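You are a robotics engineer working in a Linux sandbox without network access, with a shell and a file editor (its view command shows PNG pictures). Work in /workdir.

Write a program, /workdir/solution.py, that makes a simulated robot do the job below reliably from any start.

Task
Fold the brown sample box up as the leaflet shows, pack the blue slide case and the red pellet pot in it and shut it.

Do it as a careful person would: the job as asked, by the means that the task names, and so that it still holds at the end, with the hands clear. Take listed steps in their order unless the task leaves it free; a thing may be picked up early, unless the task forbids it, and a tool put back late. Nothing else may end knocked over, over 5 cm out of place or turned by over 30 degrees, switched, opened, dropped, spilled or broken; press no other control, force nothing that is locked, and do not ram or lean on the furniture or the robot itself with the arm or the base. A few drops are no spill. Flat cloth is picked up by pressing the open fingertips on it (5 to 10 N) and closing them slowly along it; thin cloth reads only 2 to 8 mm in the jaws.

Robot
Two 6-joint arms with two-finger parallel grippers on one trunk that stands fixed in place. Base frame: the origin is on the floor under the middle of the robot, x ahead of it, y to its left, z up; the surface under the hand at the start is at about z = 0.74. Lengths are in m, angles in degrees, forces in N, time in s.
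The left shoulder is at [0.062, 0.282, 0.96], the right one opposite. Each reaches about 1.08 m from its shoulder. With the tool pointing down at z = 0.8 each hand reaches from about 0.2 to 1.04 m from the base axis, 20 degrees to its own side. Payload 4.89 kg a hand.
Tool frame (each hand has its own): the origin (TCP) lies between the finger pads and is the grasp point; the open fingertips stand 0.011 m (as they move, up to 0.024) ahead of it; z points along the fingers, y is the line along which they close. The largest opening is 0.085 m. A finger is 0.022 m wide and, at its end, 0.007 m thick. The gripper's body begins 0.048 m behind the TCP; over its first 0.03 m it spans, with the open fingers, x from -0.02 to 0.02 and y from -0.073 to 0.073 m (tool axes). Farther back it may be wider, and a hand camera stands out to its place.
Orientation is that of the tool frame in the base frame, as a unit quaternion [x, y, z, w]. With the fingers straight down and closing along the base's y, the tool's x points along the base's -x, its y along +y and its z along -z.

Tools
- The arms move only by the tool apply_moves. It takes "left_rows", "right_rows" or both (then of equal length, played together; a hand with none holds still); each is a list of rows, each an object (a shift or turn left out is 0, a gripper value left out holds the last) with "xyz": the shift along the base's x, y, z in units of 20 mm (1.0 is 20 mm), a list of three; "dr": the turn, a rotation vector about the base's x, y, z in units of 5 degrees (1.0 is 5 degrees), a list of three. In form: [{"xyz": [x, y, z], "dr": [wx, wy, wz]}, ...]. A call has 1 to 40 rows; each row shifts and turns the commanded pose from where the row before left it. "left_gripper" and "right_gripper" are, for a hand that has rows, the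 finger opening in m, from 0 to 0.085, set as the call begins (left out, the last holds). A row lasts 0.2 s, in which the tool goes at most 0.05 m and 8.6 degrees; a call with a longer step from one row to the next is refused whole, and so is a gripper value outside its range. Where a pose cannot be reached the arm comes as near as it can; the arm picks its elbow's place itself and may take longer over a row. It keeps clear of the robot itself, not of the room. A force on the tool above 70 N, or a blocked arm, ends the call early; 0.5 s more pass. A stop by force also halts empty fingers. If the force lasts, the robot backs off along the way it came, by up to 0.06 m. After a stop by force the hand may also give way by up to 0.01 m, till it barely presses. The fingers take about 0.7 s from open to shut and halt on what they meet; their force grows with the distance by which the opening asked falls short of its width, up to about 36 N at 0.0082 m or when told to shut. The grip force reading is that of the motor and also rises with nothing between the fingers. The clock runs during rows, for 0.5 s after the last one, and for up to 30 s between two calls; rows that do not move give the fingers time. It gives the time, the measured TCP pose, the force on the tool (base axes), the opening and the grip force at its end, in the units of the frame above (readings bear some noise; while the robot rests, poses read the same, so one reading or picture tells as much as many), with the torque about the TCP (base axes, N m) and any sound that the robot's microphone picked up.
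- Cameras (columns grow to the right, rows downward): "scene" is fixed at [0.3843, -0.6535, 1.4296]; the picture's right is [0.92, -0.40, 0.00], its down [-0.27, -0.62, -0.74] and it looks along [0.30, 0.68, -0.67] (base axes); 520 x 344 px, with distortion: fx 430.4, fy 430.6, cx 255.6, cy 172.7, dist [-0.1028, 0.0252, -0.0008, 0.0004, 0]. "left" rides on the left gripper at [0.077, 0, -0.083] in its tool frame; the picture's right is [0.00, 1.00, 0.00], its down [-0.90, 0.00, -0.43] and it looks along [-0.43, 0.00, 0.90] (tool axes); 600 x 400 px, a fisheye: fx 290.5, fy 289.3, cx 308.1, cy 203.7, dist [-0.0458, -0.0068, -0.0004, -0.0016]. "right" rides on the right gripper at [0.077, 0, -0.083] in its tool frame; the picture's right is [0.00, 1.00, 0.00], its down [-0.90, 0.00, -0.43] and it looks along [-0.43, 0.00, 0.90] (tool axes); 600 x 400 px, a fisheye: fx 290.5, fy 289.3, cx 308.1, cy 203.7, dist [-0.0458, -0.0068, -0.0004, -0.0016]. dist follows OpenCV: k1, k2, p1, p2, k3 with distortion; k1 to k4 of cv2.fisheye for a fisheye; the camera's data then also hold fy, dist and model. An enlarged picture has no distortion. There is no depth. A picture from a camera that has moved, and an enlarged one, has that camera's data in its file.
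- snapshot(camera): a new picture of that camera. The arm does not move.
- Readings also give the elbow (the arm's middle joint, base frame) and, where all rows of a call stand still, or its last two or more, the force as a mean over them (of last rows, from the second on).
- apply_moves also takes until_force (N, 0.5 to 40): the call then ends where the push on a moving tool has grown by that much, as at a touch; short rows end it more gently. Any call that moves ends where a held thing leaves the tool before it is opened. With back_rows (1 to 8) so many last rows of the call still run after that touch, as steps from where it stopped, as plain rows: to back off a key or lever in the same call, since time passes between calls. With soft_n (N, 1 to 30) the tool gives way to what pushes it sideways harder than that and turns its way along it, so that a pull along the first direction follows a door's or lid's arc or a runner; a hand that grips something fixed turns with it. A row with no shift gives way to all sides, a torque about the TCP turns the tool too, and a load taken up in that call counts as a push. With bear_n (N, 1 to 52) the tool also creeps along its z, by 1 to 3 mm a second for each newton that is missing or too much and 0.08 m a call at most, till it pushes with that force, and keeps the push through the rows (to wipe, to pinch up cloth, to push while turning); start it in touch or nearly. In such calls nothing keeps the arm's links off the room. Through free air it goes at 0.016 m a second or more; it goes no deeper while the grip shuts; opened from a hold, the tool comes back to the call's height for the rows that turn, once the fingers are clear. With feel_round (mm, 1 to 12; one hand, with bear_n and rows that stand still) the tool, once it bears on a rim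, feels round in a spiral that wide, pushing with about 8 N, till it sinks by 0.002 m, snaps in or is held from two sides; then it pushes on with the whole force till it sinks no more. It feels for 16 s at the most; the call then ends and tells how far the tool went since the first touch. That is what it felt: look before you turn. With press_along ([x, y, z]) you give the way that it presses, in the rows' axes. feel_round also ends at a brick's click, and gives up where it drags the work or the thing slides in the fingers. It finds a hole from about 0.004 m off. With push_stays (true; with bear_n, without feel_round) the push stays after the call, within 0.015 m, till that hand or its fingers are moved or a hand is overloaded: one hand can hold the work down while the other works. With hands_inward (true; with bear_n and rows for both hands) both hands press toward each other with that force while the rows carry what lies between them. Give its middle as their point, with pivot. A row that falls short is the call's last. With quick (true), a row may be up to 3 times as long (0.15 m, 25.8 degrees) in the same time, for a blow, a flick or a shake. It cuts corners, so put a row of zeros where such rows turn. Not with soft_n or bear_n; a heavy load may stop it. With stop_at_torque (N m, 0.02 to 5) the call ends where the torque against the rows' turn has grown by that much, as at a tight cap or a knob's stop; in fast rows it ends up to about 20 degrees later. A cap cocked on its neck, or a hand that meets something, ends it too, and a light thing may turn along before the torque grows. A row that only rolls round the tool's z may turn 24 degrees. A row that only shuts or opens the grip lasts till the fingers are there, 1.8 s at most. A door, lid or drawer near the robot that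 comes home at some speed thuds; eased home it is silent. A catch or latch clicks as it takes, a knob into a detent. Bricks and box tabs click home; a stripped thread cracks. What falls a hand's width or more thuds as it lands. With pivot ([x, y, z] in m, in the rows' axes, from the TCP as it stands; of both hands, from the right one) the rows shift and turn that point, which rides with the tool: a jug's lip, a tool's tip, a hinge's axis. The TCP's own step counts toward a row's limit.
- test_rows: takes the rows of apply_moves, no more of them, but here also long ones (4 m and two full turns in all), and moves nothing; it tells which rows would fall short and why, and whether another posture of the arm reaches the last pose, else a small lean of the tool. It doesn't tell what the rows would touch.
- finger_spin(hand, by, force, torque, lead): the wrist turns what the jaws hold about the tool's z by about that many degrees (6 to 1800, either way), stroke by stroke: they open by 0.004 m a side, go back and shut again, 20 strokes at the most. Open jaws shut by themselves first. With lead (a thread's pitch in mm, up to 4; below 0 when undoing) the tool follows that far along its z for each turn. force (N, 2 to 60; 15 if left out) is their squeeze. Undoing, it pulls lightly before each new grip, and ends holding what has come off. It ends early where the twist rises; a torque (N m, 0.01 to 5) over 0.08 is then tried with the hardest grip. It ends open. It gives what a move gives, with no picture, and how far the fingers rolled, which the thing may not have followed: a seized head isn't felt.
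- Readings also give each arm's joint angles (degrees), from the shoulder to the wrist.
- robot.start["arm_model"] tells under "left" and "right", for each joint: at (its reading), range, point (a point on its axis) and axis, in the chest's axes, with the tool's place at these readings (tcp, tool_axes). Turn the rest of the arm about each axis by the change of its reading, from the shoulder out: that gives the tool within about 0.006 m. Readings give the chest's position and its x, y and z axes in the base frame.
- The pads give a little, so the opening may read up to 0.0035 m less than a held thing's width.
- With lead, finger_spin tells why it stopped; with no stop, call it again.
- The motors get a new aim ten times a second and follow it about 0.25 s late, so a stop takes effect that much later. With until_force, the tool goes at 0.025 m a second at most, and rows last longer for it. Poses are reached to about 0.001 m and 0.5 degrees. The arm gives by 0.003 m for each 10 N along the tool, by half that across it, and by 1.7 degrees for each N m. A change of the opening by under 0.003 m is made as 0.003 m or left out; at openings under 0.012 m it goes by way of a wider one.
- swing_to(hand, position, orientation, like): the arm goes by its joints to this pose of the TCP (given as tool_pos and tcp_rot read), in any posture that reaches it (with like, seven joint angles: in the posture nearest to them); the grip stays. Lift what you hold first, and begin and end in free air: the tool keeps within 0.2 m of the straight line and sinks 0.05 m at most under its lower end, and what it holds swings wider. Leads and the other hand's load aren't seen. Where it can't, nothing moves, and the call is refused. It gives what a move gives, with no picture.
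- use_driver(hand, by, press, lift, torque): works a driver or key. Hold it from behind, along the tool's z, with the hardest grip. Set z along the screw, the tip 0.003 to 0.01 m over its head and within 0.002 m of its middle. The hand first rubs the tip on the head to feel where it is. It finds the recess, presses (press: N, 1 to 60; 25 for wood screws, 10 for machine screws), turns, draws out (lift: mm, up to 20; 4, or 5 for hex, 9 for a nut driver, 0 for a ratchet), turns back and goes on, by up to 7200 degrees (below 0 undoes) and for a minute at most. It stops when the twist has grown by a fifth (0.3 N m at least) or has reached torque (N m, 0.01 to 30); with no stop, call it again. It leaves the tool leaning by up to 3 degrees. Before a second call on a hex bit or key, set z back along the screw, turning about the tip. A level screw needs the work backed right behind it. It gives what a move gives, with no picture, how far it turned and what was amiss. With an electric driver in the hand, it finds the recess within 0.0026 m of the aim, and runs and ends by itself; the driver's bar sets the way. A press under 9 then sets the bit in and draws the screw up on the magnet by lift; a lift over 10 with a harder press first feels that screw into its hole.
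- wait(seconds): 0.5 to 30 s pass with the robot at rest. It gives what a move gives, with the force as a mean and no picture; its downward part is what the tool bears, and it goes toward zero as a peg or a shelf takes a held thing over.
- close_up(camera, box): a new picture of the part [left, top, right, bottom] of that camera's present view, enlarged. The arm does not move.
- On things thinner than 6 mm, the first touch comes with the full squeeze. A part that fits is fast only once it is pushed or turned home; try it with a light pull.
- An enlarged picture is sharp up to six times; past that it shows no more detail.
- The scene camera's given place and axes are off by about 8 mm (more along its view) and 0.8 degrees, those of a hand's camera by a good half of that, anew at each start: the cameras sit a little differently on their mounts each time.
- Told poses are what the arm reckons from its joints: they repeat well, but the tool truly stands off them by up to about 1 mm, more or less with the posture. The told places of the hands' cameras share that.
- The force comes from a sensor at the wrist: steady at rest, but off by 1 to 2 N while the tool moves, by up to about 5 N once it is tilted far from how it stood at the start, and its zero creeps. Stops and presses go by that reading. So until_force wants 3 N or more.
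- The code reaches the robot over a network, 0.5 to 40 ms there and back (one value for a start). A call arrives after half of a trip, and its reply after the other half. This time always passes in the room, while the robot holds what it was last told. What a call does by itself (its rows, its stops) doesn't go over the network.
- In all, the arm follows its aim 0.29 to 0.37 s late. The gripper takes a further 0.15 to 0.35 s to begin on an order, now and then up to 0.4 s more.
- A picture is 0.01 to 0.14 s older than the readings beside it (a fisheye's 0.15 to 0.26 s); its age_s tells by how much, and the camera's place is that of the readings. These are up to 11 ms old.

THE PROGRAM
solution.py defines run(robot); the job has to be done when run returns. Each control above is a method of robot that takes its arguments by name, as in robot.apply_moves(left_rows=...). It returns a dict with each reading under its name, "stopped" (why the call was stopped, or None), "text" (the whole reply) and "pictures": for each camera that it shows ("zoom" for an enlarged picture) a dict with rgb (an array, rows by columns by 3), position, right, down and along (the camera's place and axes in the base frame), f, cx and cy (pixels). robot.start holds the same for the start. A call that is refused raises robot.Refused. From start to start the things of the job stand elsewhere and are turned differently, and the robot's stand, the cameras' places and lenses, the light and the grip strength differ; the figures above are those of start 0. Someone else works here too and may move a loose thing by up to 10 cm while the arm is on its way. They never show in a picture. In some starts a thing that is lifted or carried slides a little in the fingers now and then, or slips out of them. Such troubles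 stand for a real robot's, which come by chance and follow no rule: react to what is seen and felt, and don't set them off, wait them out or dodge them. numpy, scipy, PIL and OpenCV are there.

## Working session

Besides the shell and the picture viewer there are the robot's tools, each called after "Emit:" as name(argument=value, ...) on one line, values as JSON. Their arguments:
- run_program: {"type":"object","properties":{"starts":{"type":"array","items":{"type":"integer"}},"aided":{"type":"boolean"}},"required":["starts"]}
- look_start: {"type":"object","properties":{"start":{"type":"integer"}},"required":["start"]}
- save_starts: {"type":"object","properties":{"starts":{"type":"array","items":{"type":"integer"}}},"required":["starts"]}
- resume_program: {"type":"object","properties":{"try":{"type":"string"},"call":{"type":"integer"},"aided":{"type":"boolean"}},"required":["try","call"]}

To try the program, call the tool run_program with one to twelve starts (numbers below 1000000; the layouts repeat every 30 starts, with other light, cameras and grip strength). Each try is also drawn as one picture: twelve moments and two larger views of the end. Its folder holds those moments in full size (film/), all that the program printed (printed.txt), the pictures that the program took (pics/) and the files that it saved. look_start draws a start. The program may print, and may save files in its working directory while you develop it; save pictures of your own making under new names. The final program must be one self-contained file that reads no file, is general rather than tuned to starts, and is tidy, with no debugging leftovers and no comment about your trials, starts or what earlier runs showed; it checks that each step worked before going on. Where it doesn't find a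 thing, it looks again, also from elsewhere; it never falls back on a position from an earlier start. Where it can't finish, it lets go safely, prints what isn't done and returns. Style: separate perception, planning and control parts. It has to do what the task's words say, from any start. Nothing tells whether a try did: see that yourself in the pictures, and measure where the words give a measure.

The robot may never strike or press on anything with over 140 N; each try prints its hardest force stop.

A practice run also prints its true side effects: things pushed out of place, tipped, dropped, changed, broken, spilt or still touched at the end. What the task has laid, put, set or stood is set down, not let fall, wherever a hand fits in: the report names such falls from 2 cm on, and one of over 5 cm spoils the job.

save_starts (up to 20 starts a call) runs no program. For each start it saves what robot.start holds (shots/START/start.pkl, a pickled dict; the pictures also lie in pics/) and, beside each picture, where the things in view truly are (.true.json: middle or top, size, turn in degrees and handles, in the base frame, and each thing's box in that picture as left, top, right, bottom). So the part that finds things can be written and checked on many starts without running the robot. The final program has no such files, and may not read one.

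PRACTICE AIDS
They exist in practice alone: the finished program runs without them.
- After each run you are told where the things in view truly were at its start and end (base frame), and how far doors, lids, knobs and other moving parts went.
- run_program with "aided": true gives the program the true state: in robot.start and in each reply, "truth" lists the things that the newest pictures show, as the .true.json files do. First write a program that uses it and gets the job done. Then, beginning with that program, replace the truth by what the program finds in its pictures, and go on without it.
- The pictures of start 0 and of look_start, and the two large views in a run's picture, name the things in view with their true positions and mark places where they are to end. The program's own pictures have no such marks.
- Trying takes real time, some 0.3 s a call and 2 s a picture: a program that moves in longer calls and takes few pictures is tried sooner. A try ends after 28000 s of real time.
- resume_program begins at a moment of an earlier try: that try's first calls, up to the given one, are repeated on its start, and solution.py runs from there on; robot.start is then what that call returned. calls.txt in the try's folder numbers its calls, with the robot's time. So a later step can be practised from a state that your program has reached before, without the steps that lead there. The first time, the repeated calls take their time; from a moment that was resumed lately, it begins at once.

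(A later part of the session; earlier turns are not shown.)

```bash
cd /workdir; cat src/d_control.py
```

```text
# ======================================================================================
# Control: the two hands
# ======================================================================================

class Hands:
    """Moves both hands along poses given in a working frame."""

    def __init__(self, robot):
        self.robot, self.reading = robot, dict(robot.start)
        self.frame = Pose()
        self.commanded = {hand: self.measured(hand) for hand in HANDS}
        self.sounds = ""

    def measured(self, hand):
        position = (np.array(self.reading[hand + "_tool_pos"]) - TABLE) * 1000
        return Pose(position, Rotation.from_quat(self.reading[hand + "_tcp_rot"]).as_matrix())

    def aim(self, hand):
        return self.frame.inverse() @ self.commanded[hand]

    def force(self, hand):
        return np.array(self.reading[hand + "_wrist_force"]) @ self.frame.R

    def width(self, hand):
        return self.reading[hand + "_gripper_width"] * 1000

    def wait(self, seconds):
        self.reading.update(self.robot.wait(seconds=seconds))

    def split_into_rows(self, waypoints, step):
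        rows, last = [], self.commanded
        for goal in waypoints:
            legs = {h: (goal[h].p - last[h].p, rotvec_of(goal[h].R @ last[h].R.T)) for h in HANDS}
            length = max(max(np.linalg.norm(shift) / step, np.linalg.norm(turn) / 8) for shift, turn in legs.values())
            rows += [{h: Pose(last[h].p + t * shift, rotation(t * turn) @ last[h].R) for h, (shift, turn) in legs.items()}
                     for t in np.linspace(0, 1, 2 + int(length))[1:]]
            last = goal
        return rows

    def play(self, rows, widths, options):
        """One call of the robot. Returns why it was stopped, or None."""
        arguments = {hand + "_gripper": float(np.clip(width, 0, OPEN)) / 1000 for hand, width in widths.items()}
        for hand in HANDS:
            poses = [self.commanded[hand]] + [row[hand] for row in rows]
            arguments[hand + "_rows"] = [{"xyz": ((b.p - a.p) / 20).tolist(), "dr": (rotvec_of(b.R @ a.R.T) / 5).tolist()}
                                         for a, b in zip(poses, poses[1:])]
        reply = self.robot.apply_moves(**arguments, **options)
        self.reading.update(reply)
        self.sounds += str(reply.get("heard") or "")
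        self.commanded = {h: self.measured(h) if reply["stopped"] else rows[-1][h] for h in HANDS}
        return reply["stopped"]

    def move(self, paths, step=40, widths=None, **options):
        """Follows the paths together, by at most step a row. Returns whether a touch ended the move."""
        paths = {hand: [self.frame @ pose for pose in path] for hand, path in paths.items()}
        waypoints = [{**self.commanded, **{hand: path[min(i, len(path) - 1)] for hand, path in paths.items()}}
                     for i in range(max(map(len, paths.values())))]
        rows = self.split_into_rows(waypoints, step)
        for _ in range(len(rows) + 3):
            batch, rows = rows[:40], rows[40:]
            stopped = self.play(batch, widths or {}, options)
            if stopped and "left the tool" in stopped:         # also said when a bent finger straightens
                row = re.search(r"row (\d+)", stopped)
                rows = self.split_into_rows((batch[int(row[1]) if row else 0:] + rows) or batch[-1:], step)
            elif stopped and "until_force" in options:
                return True
            elif stopped:
                break
            if not rows:
                return False
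        raise Failure(stopped)

    def one(self, hand, path, step=40, width=None, **options):
        return self.move({hand: path}, step, None if width is None else {hand: width}, **options)

    def grip(self, hand, width, rows=5):
        self.one(hand, [self.aim(hand)] * rows, width=width)

    def press(self, hand, force, unloaded):
        """Lowers a hand that is nearly in touch until it bears down with the force."""
        for _ in range(5):
            lacking = force - (self.force(hand) - unloaded)[2]
            if lacking < 2:
                return
            self.one(hand, [self.aim(hand) + Z * -(1 + lacking / STIFF_ALONG)], step=4)

    def glide(self, paths, widths=None, **options):
        """A move through free air, after which the hands are known to be where they were sent."""
        for _ in range(3):
            if self.move({hand: path + path[-1:] for hand, path in paths.items()}, widths=widths, **options):
                raise Failure("something is in the way")
            miss = max(np.linalg.norm(self.measured(hand).p - self.commanded[hand].p) for hand in paths)
            self.commanded.update({hand: self.measured(hand) for hand in paths})
            if miss < 3:
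                return
            paths = {hand: path[-1:] for hand, path in paths.items()}
        if miss > 15:
            raise Failure(f"a hand fell {miss:.0f} mm short")

    def approach(self, goals):
        """Goes slowly to places that should be free, and no farther than a touch."""
        self.glide({hand: [goal] for hand, goal in goals.items()}, until_force=12)

    def travel(self, goals, widths=None, height=TRAVEL_HEIGHT):
        """Flies over the work at the height and comes down at the goals, slowly at the last."""
        to_frame = self.frame.inverse()
        low = {hand: goal for hand, goal in goals.items() if goal.p[2] < min(height, CLEAR_HEIGHT) + reach(0) - 5}
        ends = {**goals, **{hand: Pose((*goal.p[:2], min(height, CLEAR_HEIGHT) + reach(0)), goal.R)
                            for hand, goal in low.items()}}
        self.glide({hand: [to_frame @ pose for pose in flight(self.commanded[hand], self.frame @ end, height)]
                    for hand, end in ends.items()}, widths)
        if low:
            self.approach(low)

    def withdraw(self, hands, distance=90):
        """Draws the hands back along their fingers."""
        self.glide({hand: [self.aim(hand) @ Pose(-Z * distance)] for hand in hands})

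    def let_go(self):
        """Opens what is gripped a little and draws the low hands out of the work."""
        for hand in HANDS:
            if 1.5 < self.width(hand) < 25:
                self.grip(hand, self.width(hand) + 15)
        low = [hand for hand in HANDS if self.commanded[hand].p[2] < TRAVEL_HEIGHT]
        if low:
            self.withdraw(low)


# ======================================================================================
# Control: skills. Each works in the box frame and leaves the hands in free air.
# ======================================================================================

STIFF_ALONG, STIFF_ACROSS = 3.0, 4.5               # of an arm, N per mm, along and across the tool


def drag_blank(hands, stroke, points):
    """Slides the flat blank along the stroke under two fingertips."""
    frames = [Pose.on_table(*pose) for pose in stroke]
    middle_yaw = stroke[:, 2].mean()

    def pressing(hand, frame, above):
        camera = frame.R @ camera_side(-middle_yaw)
        return fingertips(frame.apply(points[hand] + Z * above), -Z, camera)

    hands.frame = Pose()
    hands.travel({hand: pressing(hand, frames[0], 6) for hand in HANDS}, dict.fromkeys(HANDS, 0))
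    for _ in range(8):                                         # a chattering fingertip is set down afresh
        hands.move({hand: [pressing(hand, frames[0], -3.5)] for hand in HANDS}, step=4)
        if not hands.move({hand: [pressing(hand, frame, -3.5) for frame in frames] for hand in HANDS},
                          step=12, until_force=25):
            break
        gaps = [sum(np.linalg.norm(pressing(hand, frame, 0).p - hands.aim(hand).p) for hand in HANDS) for frame in frames]
        frames = frames[int(np.argmin(gaps)):]
    hands.withdraw(HANDS, 40)


def hold_down(hands, fold, slope=0):
    """Presses the blank onto the table with the other hand, which hovers over the place."""
    holder = OTHER[fold.hand]
    unloaded = hands.force(holder)
    rocking = [holding_down(fold, 0, angle) for angle in np.arange(slope, 0, -6)]
    hands.one(holder, rocking + [holding_down(fold, -fold.hold_force / STIFF_ALONG)], step=6)
    if (hands.force(holder) - unloaded)[2] < fold.hold_force / 4:
        raise Failure("the holding hand met nothing")
    hands.press(holder, fold.hold_force, unloaded)
    hands.one(holder, [hands.aim(holder) + (hands.force(holder) - unloaded) * (1, 1, 0) / STIFF_ACROSS])


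def stop_holding(hands, fold, slope=0):
    """The holding hand rises, and lets a raised lid follow it gently."""
    rocking = [holding_down(fold, 0, angle) for angle in np.arange(0, slope, 6)]
    hands.one(OTHER[fold.hand], rocking + [holding_down(fold, 10, slope)], step=8)
    hands.withdraw([OTHER[fold.hand]], 50)


def edge_pad(hinge, radius, angle, offset):
    """Wide open, the fingers stand against their stop and do not give way to a push from inside."""
    return hinge.pad(hinge.at(radius, angle, offset), 86, OPEN)


def lift_edge(hands, hand, hinge, force):
    """Lifts a flat panel's edge off the table by the friction of the outer pad."""
    unloaded = hands.force(hand)
    for depth in np.arange(-2.0, -7, -1):
        hands.one(hand, [edge_pad(hinge, hinge.length + 8, 0, depth)], step=5)
        if (hands.force(hand) - unloaded)[2] > 1.5:
            break
    squeeze, push = 0, 0
    for _ in range(6):
        squeeze += (force - push) / STIFF_ACROSS
        hands.one(hand, [edge_pad(hinge, hinge.length - min(squeeze, 10), 0, depth)], step=4)
        push = (hands.force(hand) - unloaded) @ hinge.outward
        if push > force - 1.5:
            break
    else:
        if push < force / 2:
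            raise Failure("the panel's edge gave no hold")
    radius = hinge.length - min(squeeze, 10)
    hands.one(hand, [edge_pad(hinge, radius, angle, (depth - CARD / 2) / 2) for angle in range(5, 46, 5)], step=4)
    lifted = (hands.force(hand) - unloaded) @ hinge.outward > 2
    hands.one(hand, [edge_pad(hinge, hinge.length + 16, 30, -2)], step=10)
    if not lifted:
        raise Failure("the panel's edge slipped off the pad")


def crease_panel(hands, fold, angle_now, slope, effort):
    """Folds a side, a wing or the flap. The lid may be raised to the slope; the effort scales the forces."""
    hand, hinge, width = fold.hand, fold.hinge, 50
    fold = replace(fold, hold_force=fold.hold_force * effort)
    beside = edge_pad(hinge, hinge.length + 8, 0, 4)
    hands.travel({hand: beside + Z * 4 * slope, OTHER[hand]: holding_down(fold, 10, slope)},
                 {hand: OPEN, OTHER[hand]: 0})
    hold_down(hands, fold, slope)
    if slope:
        hands.glide({hand: [beside]})
    if angle_now < 15:
        lift_edge(hands, hand, hinge, fold.edge_force * effort)
    hands.one(hand, [hinge.pad(hinge.at(hinge.length + 12, 0, 2), 65, width)] * 3, step=10, width=width)
    under = hinge.pad(hinge.at(hinge.length, 0, 1), 65, width)
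    hands.one(hand, [under] + [hinge.push(angle, width) for angle in np.linspace(25, fold.overbend, 14)], step=8)
    hands.one(hand, [hinge.push(angle, width) for angle in fold.overbend * np.linspace(0.92, 0.38, 7)], step=12)
    clear = hands.aim(hand) + hinge.outward * 5
    hands.glide({hand: [clear, clear + Z * (50 + 2 * slope)]})
    stop_holding(hands, fold, slope)


def crease_ears(hands, hand, ends, side_angle):
    """Swings ears of one raised side wall inward."""
    fold = FOLDS[hand + " side"]
    for end in ends:
        beside = ear_push(hand, end, side_angle, 0) + fold.hinge.outward * 22
        if end == ends[0]:
            hands.travel({hand: beside, OTHER[hand]: holding_down(fold, 8)}, dict.fromkeys(HANDS, 0))
            hold_down(hands, fold)
        else:
            hands.travel({hand: beside}, height=70)
        hands.one(hand, [ear_push(hand, end, side_angle, a) for a in np.linspace(0, EAR_OVERBEND, 14)], step=8)
        hands.one(hand, [ear_push(hand, end, side_angle, a) for a in EAR_OVERBEND * np.linspace(0.88, 0.4, 5)], step=15)
        hands.withdraw([hand], 60)
    stop_holding(hands, fold)


def take_side(hands, hand, grip, outward=0.0):
    """Grips a side wall from above. If the wall leans outward, the fingers draw it upright."""
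    astride = grip + X * SIDE[hand] * outward
    hands.glide({hand: [astride @ Pose(-Z * 70)]}, {hand: 45})
    hands.approach({hand: astride})
    hands.one(hand, [grip] * 3, width=18)
    hands.grip(hand, 0)
    if not 1.5 < hands.width(hand) < 6:
        raise Failure("the side wall is not in the fingers")


def release(hands, hand):
    hands.grip(hand, 38)
    hands.withdraw([hand])


def raise_front(hands):
    """The right hand lifts the flat front wall, while the left holds the box by its side."""
    grip = side_grip("left", 10, 8)
    hands.travel({"left": grip + Z * 70, "right": FRONT.pad(FRONT.at(FRONT.length + 15, 0, 30), 65, 50)},
                 {"left": 45, "right": 50})
    take_side(hands, "left", grip, 5.5)
    hands.one("left", [Pose.turn(X, -6.5, BACK_CREASE) @ grip])
    unloaded = hands.force("right")
    hands.one("right", [FRONT.pad(FRONT.at(FRONT.length + gap, 0, 3.5), 65, 50) for gap in (15, -7)], step=10)
    hands.one("left", [grip + Z * -5], step=6)
    hands.one("right", FRONT_RAISING[:3], step=8)
    if np.linalg.norm(hands.force("right") - unloaded) < 2:
        raise Failure("the front wall is not on the finger")
    hands.one("right", FRONT_RAISING[3:] + FRONT_ROLLING, step=8)
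    hands.one("left", [grip])
    release(hands, "left")


def raise_front_again(hands, angle):
    """A front wall that has sprung back to this angle is carried up by its top."""
    grip = side_grip("left", 10, 8)
    hands.travel({"left": grip + Z * 70, "right": on_wall_top(25, angle)}, {"left": 45, "right": 0})
    take_side(hands, "left", grip, 5.5)
    hands.one("right", [on_wall_top(-5, a) for a in np.linspace(angle, 92, 7)], step=6)
    release(hands, "left")


def tuck_front(hands):
    """The left hand pinches the inner wall down over the ears; the right presses its tabs home."""
    astride, width = FRONT_TUCKING[0]
    hands.glide({"left": [astride + Z * 50, astride + Z * 8]}, {"left": width})
    hands.one("left", [astride], step=5)
    hands.glide({"right": [hands.aim("right") + shift for shift in (Z * 10, vec(50, 0, 30))]})
    take_side(hands, "right", side_grip("right", 0, 12), 5.5)
    for pose, width in FRONT_TUCKING[1:-1]:
        hands.one("left", [pose] * 2, step=5, width=width)
    for _ in range(4):
        hands.one("left", [FRONT_TUCKING[-1][0]] * 5, step=5, width=0)
        if hands.width("left") < 10.5:
            break
        hands.grip("left", hands.width("left") + 4, rows=3)
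    else:
        raise Failure("the inner wall does not come upright")
    release(hands, "right")
    hands.travel({"right": on_wall_top(6)}, {"right": 0}, height=80)
    unloaded = hands.force("right")
    hands.sounds = ""
    for force in (15, 25, 35, 35):
        hands.press("right", force, unloaded)
        hands.grip("left", 14)
        if hands.sounds.count("click") >= 2:
            break
        hands.grip("left", 0)
    else:
        raise Failure("the tabs do not click home")
    hands.press("right", 35, unloaded)
    hands.withdraw(["right"], 70)
    release(hands, "left")


CARRYING_GRIP = side_grip("left", 15, 18, 30)


def tipped(angle):
    """The carrying grip with the tray tipped back about the back crease."""
    return Pose.turn(X, -angle, BACK_CREASE) @ CARRYING_GRIP


def move_tray(hands, route, tip):
    """Grips the tray, which is tipped back by this angle, brings it level and carries it along the route."""
    hands.travel({"left": tipped(tip) @ Pose(-Z * 70), "right": hands.frame.inverse() @ PARKED["right"]}, {"left": 45})
    take_side(hands, "left", tipped(tip))
    hands.one("left", [tipped(angle) for angle in np.linspace(tip, 0, 5)], step=15)
    hands.frame = Pose()
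    hands.one("left", [Pose.on_table(*pose) @ (CARRYING_GRIP + Z * 3) for pose in route], step=20)
    hands.frame = Pose.on_table(*route[-1])
    hands.one("left", [CARRYING_GRIP], step=4)
    release(hands, "left")


def crease_back_wall(hands, angle_now):
    """Tips the tray up square to its back wall, while the right hand holds the lid on the table."""
    fold = FOLDS["left wing"]
    hands.travel({"left": tipped(angle_now) @ Pose(-Z * 80), "right": holding_down(fold, 10, angle_now)},
                 {"left": 45, "right": 0})
    hold_down(hands, fold, angle_now)
    take_side(hands, "left", tipped(angle_now))
    hands.one("left", [tipped(angle) + Z * -1 for angle in np.linspace(angle_now, 91, 14)])
    hands.one("left", [tipped(angle) for angle in np.linspace(84, BACK_WALL_REST, 8)])
    release(hands, "left")
    stop_holding(hands, fold, BACK_WALL_REST)


def holds(hands, item):
    return abs(hands.width("right") - item.width) < 4


def pick_item(hands, item, place, room):
    """The right hand grips an item that lies at the place (x, y, heading) of the table frame."""
    hands.frame = Pose()
    opening = item.width + 2 * max(room - FINGER_ROOM, 4)
    hands.travel({"right": item_grip(*place, CLEAR_HEIGHT), "left": PARKED["left"]}, {"right": opening},
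                 height=CLEAR_HEIGHT)
    if hands.one("right", [item_grip(*place, 9)], step=5, until_force=6):
        raise Failure(f"the fingers met something on the way to the {item.name}")
    hands.grip("right", item.width - 6, rows=6)
    if not holds(hands, item):
        raise Failure(f"the {item.name} is not in the fingers")


def put_item(hands, item, place, highest):
    """Carries the held item over the walls and lets go once it stands, unless it stands too high."""
    hands.travel({"right": item_grip(*place, CARRY_HEIGHT)}, height=CARRY_HEIGHT)
    if not holds(hands, item):
        raise Failure(f"the {item.name} slipped out of the fingers")
    if not hands.one("right", [item_grip(*place, 21)], step=5, until_force=5):
        hands.one("right", [item_grip(*place, 2)], step=2, until_force=3)
    if holds(hands, item) and hands.aim("right").p[2] > item_grip(*place, highest).p[2]:
        raise Failure(f"something is in the way of the {item.name}")
    hands.grip("right", item.width + 14)
    hands.withdraw(["right"])


def carry_item(hands, item, origin, room, goal):
    """Moves an item. If it cannot be set down at the goal, it is put back."""
    pick_item(hands, item, origin, room)
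    try:
        put_item(hands, item, goal, highest=20)
    except Failure:
        if holds(hands, item):
            put_item(hands, item, origin, highest=CLEAR_HEIGHT)
        raise


STEADYING = touching(vec(0, -57, 44.5), Z, -45)


def swing_lid(hands, wall, lid):
    """The left hand brings the back wall upright and the lid over, while the right holds the box down."""
    walls = np.linspace(max(wall - 8, 20), 90, 5)
    if wall + lid < 65:                                        # lying low, it is lifted by its far end
        slopes = walls + np.maximum(lid, np.interp(walls, (30, 45, 60, 75, 90), (0, 2, 8, 15, 24)))
        path = [lid_push(*place) for place in zip(walls, slopes, (108, 108, 108, 105, 100))]
        path += [lid_push(90, 124, 70), lid_push(90, 134, 45)]
        behind = lid_push(walls[0], slopes[0], 150)
    else:                                                      # creased before, it is pushed near its crease
        slopes = np.minimum(walls + lid + np.linspace(0, 10, 5), 147)
        path = [lid_push(*place, 16) for place in zip(walls, slopes)] + [lid_push(90, 147, 20)]
        behind = path[0] + Y * 25
    hands.travel({"left": behind, "right": STEADYING + Z * 6}, dict.fromkeys(HANDS, 0), 190)
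    unloaded = hands.force("right")
    hands.one("right", [STEADYING + Z * -3], step=4)
    hands.press("right", 16, unloaded)
    if hands.one("left", path, step=15, until_force=15):
        raise Failure("the lid does not swing freely")
    hands.grip("left", OPEN)
    if hands.one("left", [lid_span(145) + Y * 8, lid_span(147)], step=5, until_force=15):
        raise Failure("the back wall does not come upright")
    hands.one("right", [STEADYING + Z * 4, flap_push(-95, 70)], step=10)


def tuck_flap(hands):
    """The right hand bends the flap in until the lid has carried it behind the front wall."""
    if hands.one("left", [lid_span(slope) for slope in (153, 158, 162)], step=5, until_force=10):
        raise Failure("the wings do not go between the sides")
    hands.one("right", [flap_push(*place) for place in ((-82, 73), (-67, 70), (-59, 65), (-49.5, 60))], step=5)
    blocked = hands.move({"left": [lid_span(166.5), lid_span(171)], "right": [flap_push(-49.5, 60), flap_push(-55, 60)]},
                         step=4, until_force=15)
    hands.one("right", [flap_push(-70, 63), flap_push(-130, 95)], step=10)
    if blocked:
        raise Failure("the flap does not go behind the front wall")


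def press_lid(hands):
    """Presses the lid home, where the flap's spring holds it."""
    blocked = hands.one("left", [lid_span(slope) for slope in (173, 177, 180, 183)], step=4, until_force=12)
    if blocked and hands.aim("left").p[2] > lid_span(177).p[2]:
        raise Failure("the lid does not go home")


def shut_lid(hands, wall, lid):
    """Shuts the lid; one that is only ajar is just pressed. The hand leaves so that it may spring back."""
    try:
        if wall + lid < 160:
            swing_lid(hands, wall, lid)
            tuck_flap(hands)
        else:
            hands.travel({"left": lid_span(158) + Y * 12}, {"left": OPEN})
        press_lid(hands)
    finally:
        left = hands.aim("left")
        hands.one("left", [left + vec(0, 3, 8)], step=3)
        hands.glide({"left": [left + vec(0, 50, 45), left + vec(0, 170, 70)]})
```

```bash
cd /workdir; cat src/e_job.py; cat dev/harness.py; cat dev/build.py
```

```text
# ======================================================================================
# The job
# ======================================================================================

class Job:
    """Takes the leaflet's steps in order, and looks after each whether it has worked."""

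    def __init__(self, robot):
        self.robot, self.hands = robot, Hands(robot)
        self.cameras = {hand: Camera() for hand in HANDS}
        self.box = self.room = None
        self.places = {}

    def steps(self):
        return [("find the blank", self.find_blank),
                ("slide the blank to where both hands reach it", self.position_blank),
                ("fold the sides up", lambda: self.fold_panels("left side", "right side")),
                ("fold the ears in", self.fold_ears),
                ("fold the front wall up and over", self.fold_front),
                ("fold the back wall up", self.fold_back_wall),
                ("fold the lid's wings and flap", lambda: self.fold_panels("left wing", "right wing", "flap")),
                ("turn the box for packing", lambda: self.position_tray(PACKING_STAGE)),
                ("pack the slide case and the pellet pot", self.pack),
                ("shut the lid", self.shut)]

    def run(self, first=0):
        steps = self.steps()
        for number, (_, step) in list(enumerate(steps))[first:]:
            try:
                step()
            except (Failure, self.robot.Refused) as trouble:
                print(f"Gave up: {trouble}. Not done:", "; ".join(name for name, _ in steps[number:]))
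                self.make_safe()
                return
        print("The box is folded, packed and shut.")

    def make_safe(self):
        try:
            self.hands.let_go()
        except (Failure, self.robot.Refused) as trouble:
            print(f"The hands could not be drawn back: {trouble}")

    def insist(self, is_done, attempt, check, trouble, tries=4):
        """Repeats an attempt, each followed by a check with the cameras, until the aim is met."""
        for number in range(tries):
            if is_done():
                return
            try:
                if self.box is not None:
                    self.hands.frame = self.box.frame
                attempt(number)
            except Failure as failure:
                print(f"Trying again: {failure}")
                self.hands.let_go()
            check()
        if not is_done():
            raise Failure(trouble)

    # Looking

    def snapshot(self, hand):
        picture = Picture(self.cameras[hand], self.robot.snapshot(camera=hand)["pictures"][hand])
        if picture.camera.table_tint is None:
            learn_table_tint(picture)
        return picture

    def pictures_from(self, views):
        self.hands.frame = Pose()
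        self.hands.travel({**PARKED, **views}, dict.fromkeys(views, OPEN), height=190)
        return [self.snapshot(hand) for hand in views]

    def look(self, *outcomes, creases=(), focus=0):
        """Measures the box's pose and the named creases, from over the place y = focus of the box.

        Each outcome gives angles to which the last action may have bent creases."""
        expected = [self.box.bent(angles) for angles in outcomes] or [self.box]
        middle = self.box.frame.apply(Y * focus)
        for views in (views_of(middle), views_of(middle - X * 40, 45, 300, 150), SURVEY_VIEWS):
            box = locate_box(self.pictures_from(views), expected, creases)
            if box is not None:
                self.box = box
                return
        raise Failure("the box cannot be made out")

    def angle(self, name):
        return self.box.angles.get(name, 0)

    def find_blank(self):
        for shift in (0, 80, -80):
            survey = self.pictures_from({hand: pose + Y * shift for hand, pose in SURVEY_VIEWS.items()})
            box = find_blank(survey)
            if box is None:
                continue
            middle = box.frame.apply(BLANK_MIDDLE)
            close = self.pictures_from(views_of(middle + X * 20, -40, 170, 130)) + self.pictures_from(views_of(middle))
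            self.box = calibrate(survey + close, box)
            if self.box is not None:
                self.room = Room(survey + close, self.box)
                return
        raise Failure("the blank cannot be made out")

    # Moving the box

    def position_blank(self):
        spot = choose_spot(self.room, TRAY_STAGE)

        def attempt(_):
            stroke, points = choose_stroke(self.room, choose_route(self.room, self.box, spot, BLANK_OUTLINE))
            drag_blank(self.hands, stroke, points)
            self.box = Box(*stroke[-1])
        self.insist(lambda: is_good_enough(self.room, TRAY_STAGE, self.box, spot), attempt,
                    lambda: self.look(focus=BLANK_MIDDLE[1]), "the blank does not follow the hands", tries=9)

    def position_tray(self, stage):
        spot = choose_spot(self.room, stage)

        def attempt(_):
            route = choose_route(self.room, self.box, spot, PACKING_STAGE.outline)
            move_tray(self.hands, route, self.angle("back wall") * self.box.lid_down)
            self.box = Box(*spot, self.box.angles)
        self.insist(lambda: is_good_enough(self.room, stage, self.box, spot) and not self.box.lid_down, attempt,
                    lambda: self.look(focus=60), "the box cannot be moved")

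    # Folding

    def fold_panels(self, *names):
        for name in names:
            fold = FOLDS[name]
            self.insist(lambda: self.angle(name) > fold.at_least,
                        lambda number: crease_panel(self.hands, fold, self.angle(name), self.angle("back wall"),
                                                    1 + 0.15 * number),
                        lambda: self.look({name: fold.rests_at}, creases=[name], focus=min(fold.hinge.point[1], 150)),
                        f"the {name} does not stay up")

    def fold_ears(self):
        for hand in ("right", "left"):
            ears = {-1: hand + " front ear", 1: hand + " back ear"}

            def open_ends():
                return [end for end, name in ears.items() if self.angle(name) < EAR_REST - 25]
            self.insist(lambda: not open_ends(),
                        lambda _: crease_ears(self.hands, hand, open_ends(), self.angle(hand + " side")),
                        lambda: self.look(dict.fromkeys(ears.values(), EAR_REST), creases=list(ears.values())),
                        f"the {hand} ears do not stay in")

    def fold_front(self):
        locked = False

        def attempt(_):
            nonlocal locked
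            if self.angle("front wall") < 20:
                raise_front(self.hands)
            else:
                raise_front_again(self.hands, self.angle("front wall"))
            tuck_front(self.hands)
            locked = True
        self.insist(lambda: locked, attempt, lambda: self.look(TRAY_ANGLES, creases=() if locked else FRONT_CREASES),
                    "the front wall does not lock")

    def fold_back_wall(self):
        self.position_tray(LID_STAGE)

        def attempt(_):
            crease_back_wall(self.hands, self.angle("back wall"))
            self.box = replace(self.box, lid_down=True)
        self.insist(lambda: self.angle("back wall") > 23, attempt,
                    lambda: self.look({"back wall": BACK_WALL_REST}, focus=80), "the back wall does not stay up")

    # Packing and shutting

    def likely_places(self, item):
        """Where the item should be, and then where it shows from afar."""
        if item in self.places:
            yield self.places[item]
        for views in (SURVEY_VIEWS, views_of((560, -120), 0, 300, 170), views_of((560, -120), 90, 300, 200)):
            for picture in reversed(self.pictures_from(views)):
                place = find_item(picture, item, (self.room.edge, -560), (850, 460))
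                if place is not None:
                    yield place

    def locate_items(self):
        """Measures each item's place from straight above it."""
        for item in reversed(ITEMS):
            for x, y, _ in self.likely_places(item):
                picture, = self.pictures_from({"right": fingertips(vec(x + 50, y, 130), -Z, -X, OPEN)})
                place = find_item(picture, item, (x - 160, y - 160), (x + 160, y + 160))
                if place is not None:
                    self.places[item] = place
                    break
            else:
                raise Failure(f"the {item.name} cannot be found")

    def pack(self):
        def attempt(number):
            item, origin, room, goal = choose_move(self.box, self.places, turn=(0, 0, 70, -70)[number % 4])
            carry_item(self.hands, item, origin, room, goal)
            self.places[item] = goal

        def check():
            self.look(focus=60)
            self.locate_items()
        self.locate_items()
        self.insist(lambda: len(items_inside(self.box, self.places)) == len(ITEMS), attempt, check,
                    "an item does not get into the box", tries=10)

    def shut(self):
        self.look(focus=60)
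        self.insist(lambda: self.angle("back wall") + self.angle("lid") > 168,
                    lambda _: shut_lid(self.hands, self.angle("back wall"), self.angle("lid")),
                    lambda: self.look(LID_SHUT, LID_SPRUNG, LID_OPEN, creases=list(LID_SHUT)),
                    "the lid does not stay shut")


def run(robot):
    Job(robot).run()

# ---------------- development harness ----------------
import pickle, base64, time
np.set_printoptions(precision=1, suppress=True, linewidth=200)
SHORT={'left side':'LS','right side':'RS','front wall':'FW','back wall':'BW','lid':'LID','flap':'FLAP','left wing':'LW','right wing':'RW','inner wall':'IW','wall top':'WT','left back ear':'LBE','right back ear':'RBE','left front ear':'LFE','right front ear':'RFE'}
_print=print; LOG=[]; BRIEF=[]
def print(*a,**k):
    t=' '.join(str(x) for x in a); LOG.append(t)
    if t.startswith(('Gave','Trying','The ','END')): BRIEF.append('[%d] %s'%(SPY[0].n,t[:170]))
def flush():
    open('log.txt','w').write('\n'.join(LOG)+'\n'); _print('\n'.join(BRIEF))
class Spy:
    def __init__(s, robot):
        s.r=robot; s.start=robot.start; s.Refused=robot.Refused; s.n=BASE_CALL; s.truth={}; s.job=None; s.pics=[]; s.t0=time.time()
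    def __getattr__(s, name):
        def call(**k):
            r=getattr(s.r,name)(**k); s.n+=1
            if r.get('pictures'):
                for t in r.get('truth') or []: s.truth[t['name'].replace('brown sample box ','').replace('lid ','')]=t
            if r.get('stopped'): print('  [%d] stopped: %s'%(s.n,r['stopped'][:150]))
            if r.get('heard'): print('  [%d] heard %s'%(s.n,r['heard']))
            if name=='apply_moves':
                extra=[l for l in r['text'].split('\n') if not re.match(r'(left|right)[_ ](mean|tool_pos|tcp_rot|wrist_force|ft_torque|gripper|joint|elbow)|time_s|chest|heard|stopped',l)]
                if extra: print('  [%d] NOTE %s'%(s.n,' | '.join(extra)[:260]))
            return r
        return call
def angles_text(T): return ' '.join(('%s %.1f' if PEEK else '%s %.0f')%(v,T[k]['now']) for k,v in SHORT.items() if k in T and abs(T[k].get('now',0))>1.5)
def true_pose(T):
    piv={'left side':(-91.5,0),'right side':(91.5,0),'front wall':(0,-66.5),'back wall':(0,66.5)}
    b=T.get('brown sample box')
    if b is None: return None
    if b['tilt']>5:
        if 'back wall' not in T: return None
        return vec(*(np.array(T['back wall']['pivot'][:2])*1e3-rotation(Z*b['yaw'])[:2,:2]@vec(0,66.5)),b['yaw'])
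    a=np.array([(0,0)]+[v for k,v in piv.items() if k in T])@[1,1j]; w=np.array([b['centre'][:2]]+[T[k]['pivot'][:2] for k in piv if k in T])@[1e3,1e3j]
    r=((w-w.mean())*np.conj(a-a.mean())).sum()+1e-9; r/=abs(r); c=w.mean()-r*a.mean()
    return vec(c.real,c.imag,np.degrees(np.angle(r)) if len(a)>2 else b['yaw'])
def report(job,tag):
    s=job.robot; b=job.box; tp=true_pose(s.truth); e=''
    if tp is not None and b is not None: e='err %s tilt %s'%(vec(*((vec(b.x,b.y)-tp[:2])@b.frame.R[:2,:2]),wrap(b.yaw-tp[2])),s.truth['brown sample box']['tilt'])
    if b is not None: print('[%d] %s %s%s %s | %s | true %s'%(s.n,tag,vec(b.x,b.y,b.yaw),' down' if b.lid_down else '',e,' '.join('%s %.0f'%(SHORT[k],b.angles[k]) for k in job.last if k in b.angles),angles_text(s.truth)))
Job.last=()
_locate=locate_box
def locate_box(pictures,outcomes,*a,**k):
    r=_locate(pictures,outcomes,*a,**k); expected=outcomes[0]
    if SAVE or r is None:
        s=SPY[0]; pickle.dump(dict(pics=[({k:v for k,v in p.data.items()},p.camera.mount,p.camera.table_tint) for p in pictures],expected=(expected.x,expected.y,expected.yaw,expected.angles,expected.lid_down),args=a,truth=dict(s.truth)),open('look_%03d.pkl'%s.n,'wb'))
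    if r is None: print('  [%d] box not located; true %s %s'%(SPY[0].n,true_pose(SPY[0].truth),angles_text(SPY[0].truth)))
    return r
_look=Job.look
def look(self,*a,creases=(),**k):
    self.robot.truth={}; self.last=list(dict.fromkeys(['back wall',*creases])); r=_look(self,*a,creases=creases,**k); report(self,'look'); return r
Job.look=look
_item=find_item
def find_item(picture,item,*a):
    r=_item(picture,item,*a); t=SPY[0].truth.get(item.name)
    print('  [%d] %s %s'%(SPY[0].n,item.name,r),*([] if t is None else ['true',np.array(t['centre'])*1e3-(0,0,740),t['yaw'],t.get('tilt')])); return r
_move=Hands.move
def move(self,paths,*a,**k):
    r=_move(self,paths,*a,**k)
    if VERBOSE:
        o=[]
        for h in HANDS:
            P=self.frame.inverse()@self.measured(h); e=P.p-self.aim(h).p
            if P.p[2]<160 and (h in paths or PEEK): o.append('%s %s e%s F%s w%.1f'%(h[0],P.p+P.R[:,2]*reach(self.width(h)),e,self.force(h),self.width(h)))
        if o and PEEK:
            s=self.robot; s.truth={}; s.snapshot(camera=PEEK); o.append('\n           '+angles_text(s.truth))
            if 'brown sample box' in s.truth: b=s.truth['brown sample box']; o.append('%s %s t%s'%(self.frame.inverse().apply((np.array(b['centre'])-TABLE)*1e3),b['yaw'],b['tilt']))
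        if o: print('    [%d]'%self.robot.n,*o)
    return r
Hands.move=move
_steps=Job.steps
def steps(self):
    def wrapped(i,name,f):
        def g():
            b=self.box; s=self.robot
            pickle.dump(dict(step=i,call=s.n,box=b and (b.x,b.y,b.yaw,b.angles,b.lid_down),cams={h:(c.mount,c.table_tint) for h,c in self.cameras.items()},room=self.room and {k:(v.astype(np.int16) if isinstance(v,np.ndarray) else v) for k,v in self.room.__dict__.items()}),open('state_%d.pkl'%i,'wb'))
            print('== %d %s (call %d, %.0f s real)'%(i,name,s.n,time.time()-s.t0)); f()
            if i==0: report(self,'found'); print('  edge',self.room.edge,'mounts',*[c.mount for c in self.cameras.values()],'spots',*[choose_spot(self.room,st) for st in (TRAY_STAGE,LID_STAGE,PACKING_STAGE)])
            if i>=LAST: raise StopIteration
        return g
    return [(n,wrapped(i,n,f)) for i,(n,f) in enumerate(_steps(self))]
Job.steps=steps
SPY=[None]
def run(robot):
    try: run_(robot)
    finally: flush()
def run_(robot):
    import zlib
    s=SPY[0]=Spy(robot)
    if 'left_tool_pos' not in s.start: s.start=s.wait(seconds=0.5)
    job=Job(s); first=0
    if STATE:
        d=pickle.loads(zlib.decompress(base64.b64decode(STATE))); first=d['step']; job.box=Box(*d['box'])
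        for h,(m,t) in d['cams'].items(): job.cameras[h].mount,job.cameras[h].table_tint=m,t
        job.room=Room.__new__(Room); job.room.__dict__.update(d['room'])
    try: job.run(first)
    except StopIteration: pass
    if LAST>20:
        s.wait(seconds=5); s.truth={}; s.snapshot(camera='left'); s.snapshot(camera='right'); print('END',angles_text(s.truth))
def setup(robot):
    import zlib
    s=SPY[0]=Spy(robot)
    if 'left_tool_pos' not in s.start: s.start=s.wait(seconds=0.5)
    job=Job(s); d=pickle.loads(zlib.decompress(base64.b64decode(STATE))); job.box=Box(*d['box'])
    for h,(m,t) in d['cams'].items(): job.cameras[h].mount,job.cameras[h].table_tint=m,t
    job.room=Room.__new__(Room); job.room.__dict__.update(d['room']); job.hands.frame=job.box.frame
    return job,job.hands
"""build.py [final] [v] [save] [last=N] [resume=RUN:STEP]"""
import sys,glob,pickle,zlib,base64
a=dict((x.split('=')+[1])[:2] for x in sys.argv[1:])
src=''.join(open(f).read() for f in sorted(glob.glob('/workdir/src/*.py')))
if 'final' not in a:
    state=''; call=0
    if 'resume' in a:
        r,k=a['resume'].split(':'); d=glob.glob(f'/workdir/runs/{r}*')[0]; raw=open(glob.glob(f'{d}/**/state_{k}.pkl',recursive=True)[0],'rb').read()
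        call=int(a.get('call',pickle.loads(raw)['call'])); state=base64.b64encode(zlib.compress(raw,9)).decode(); print(d.split('/')[-1],'call',call)
    src+='\nPEEK=%r'%a.get('peek')+'\nVERBOSE=%s; SAVE=%s; LAST=%s; BASE_CALL=%d; STATE=%r\n'%('v' in a,'save' in a,a.get('last',99),call,state)+open('/workdir/dev/harness.py').read()
if 'exp' in a: src+=open('/workdir/dev/%s.py'%a['exp']).read()
open('/workdir/solution.py','w').write(src); compile(src,'s','exec'); print(len(src.split('\n')),'lines')
```

```bash
cd /workdir; python3 dev/build.py v save; cp -r src tmp/src_backup_0103
```

```text
1644 lines
```

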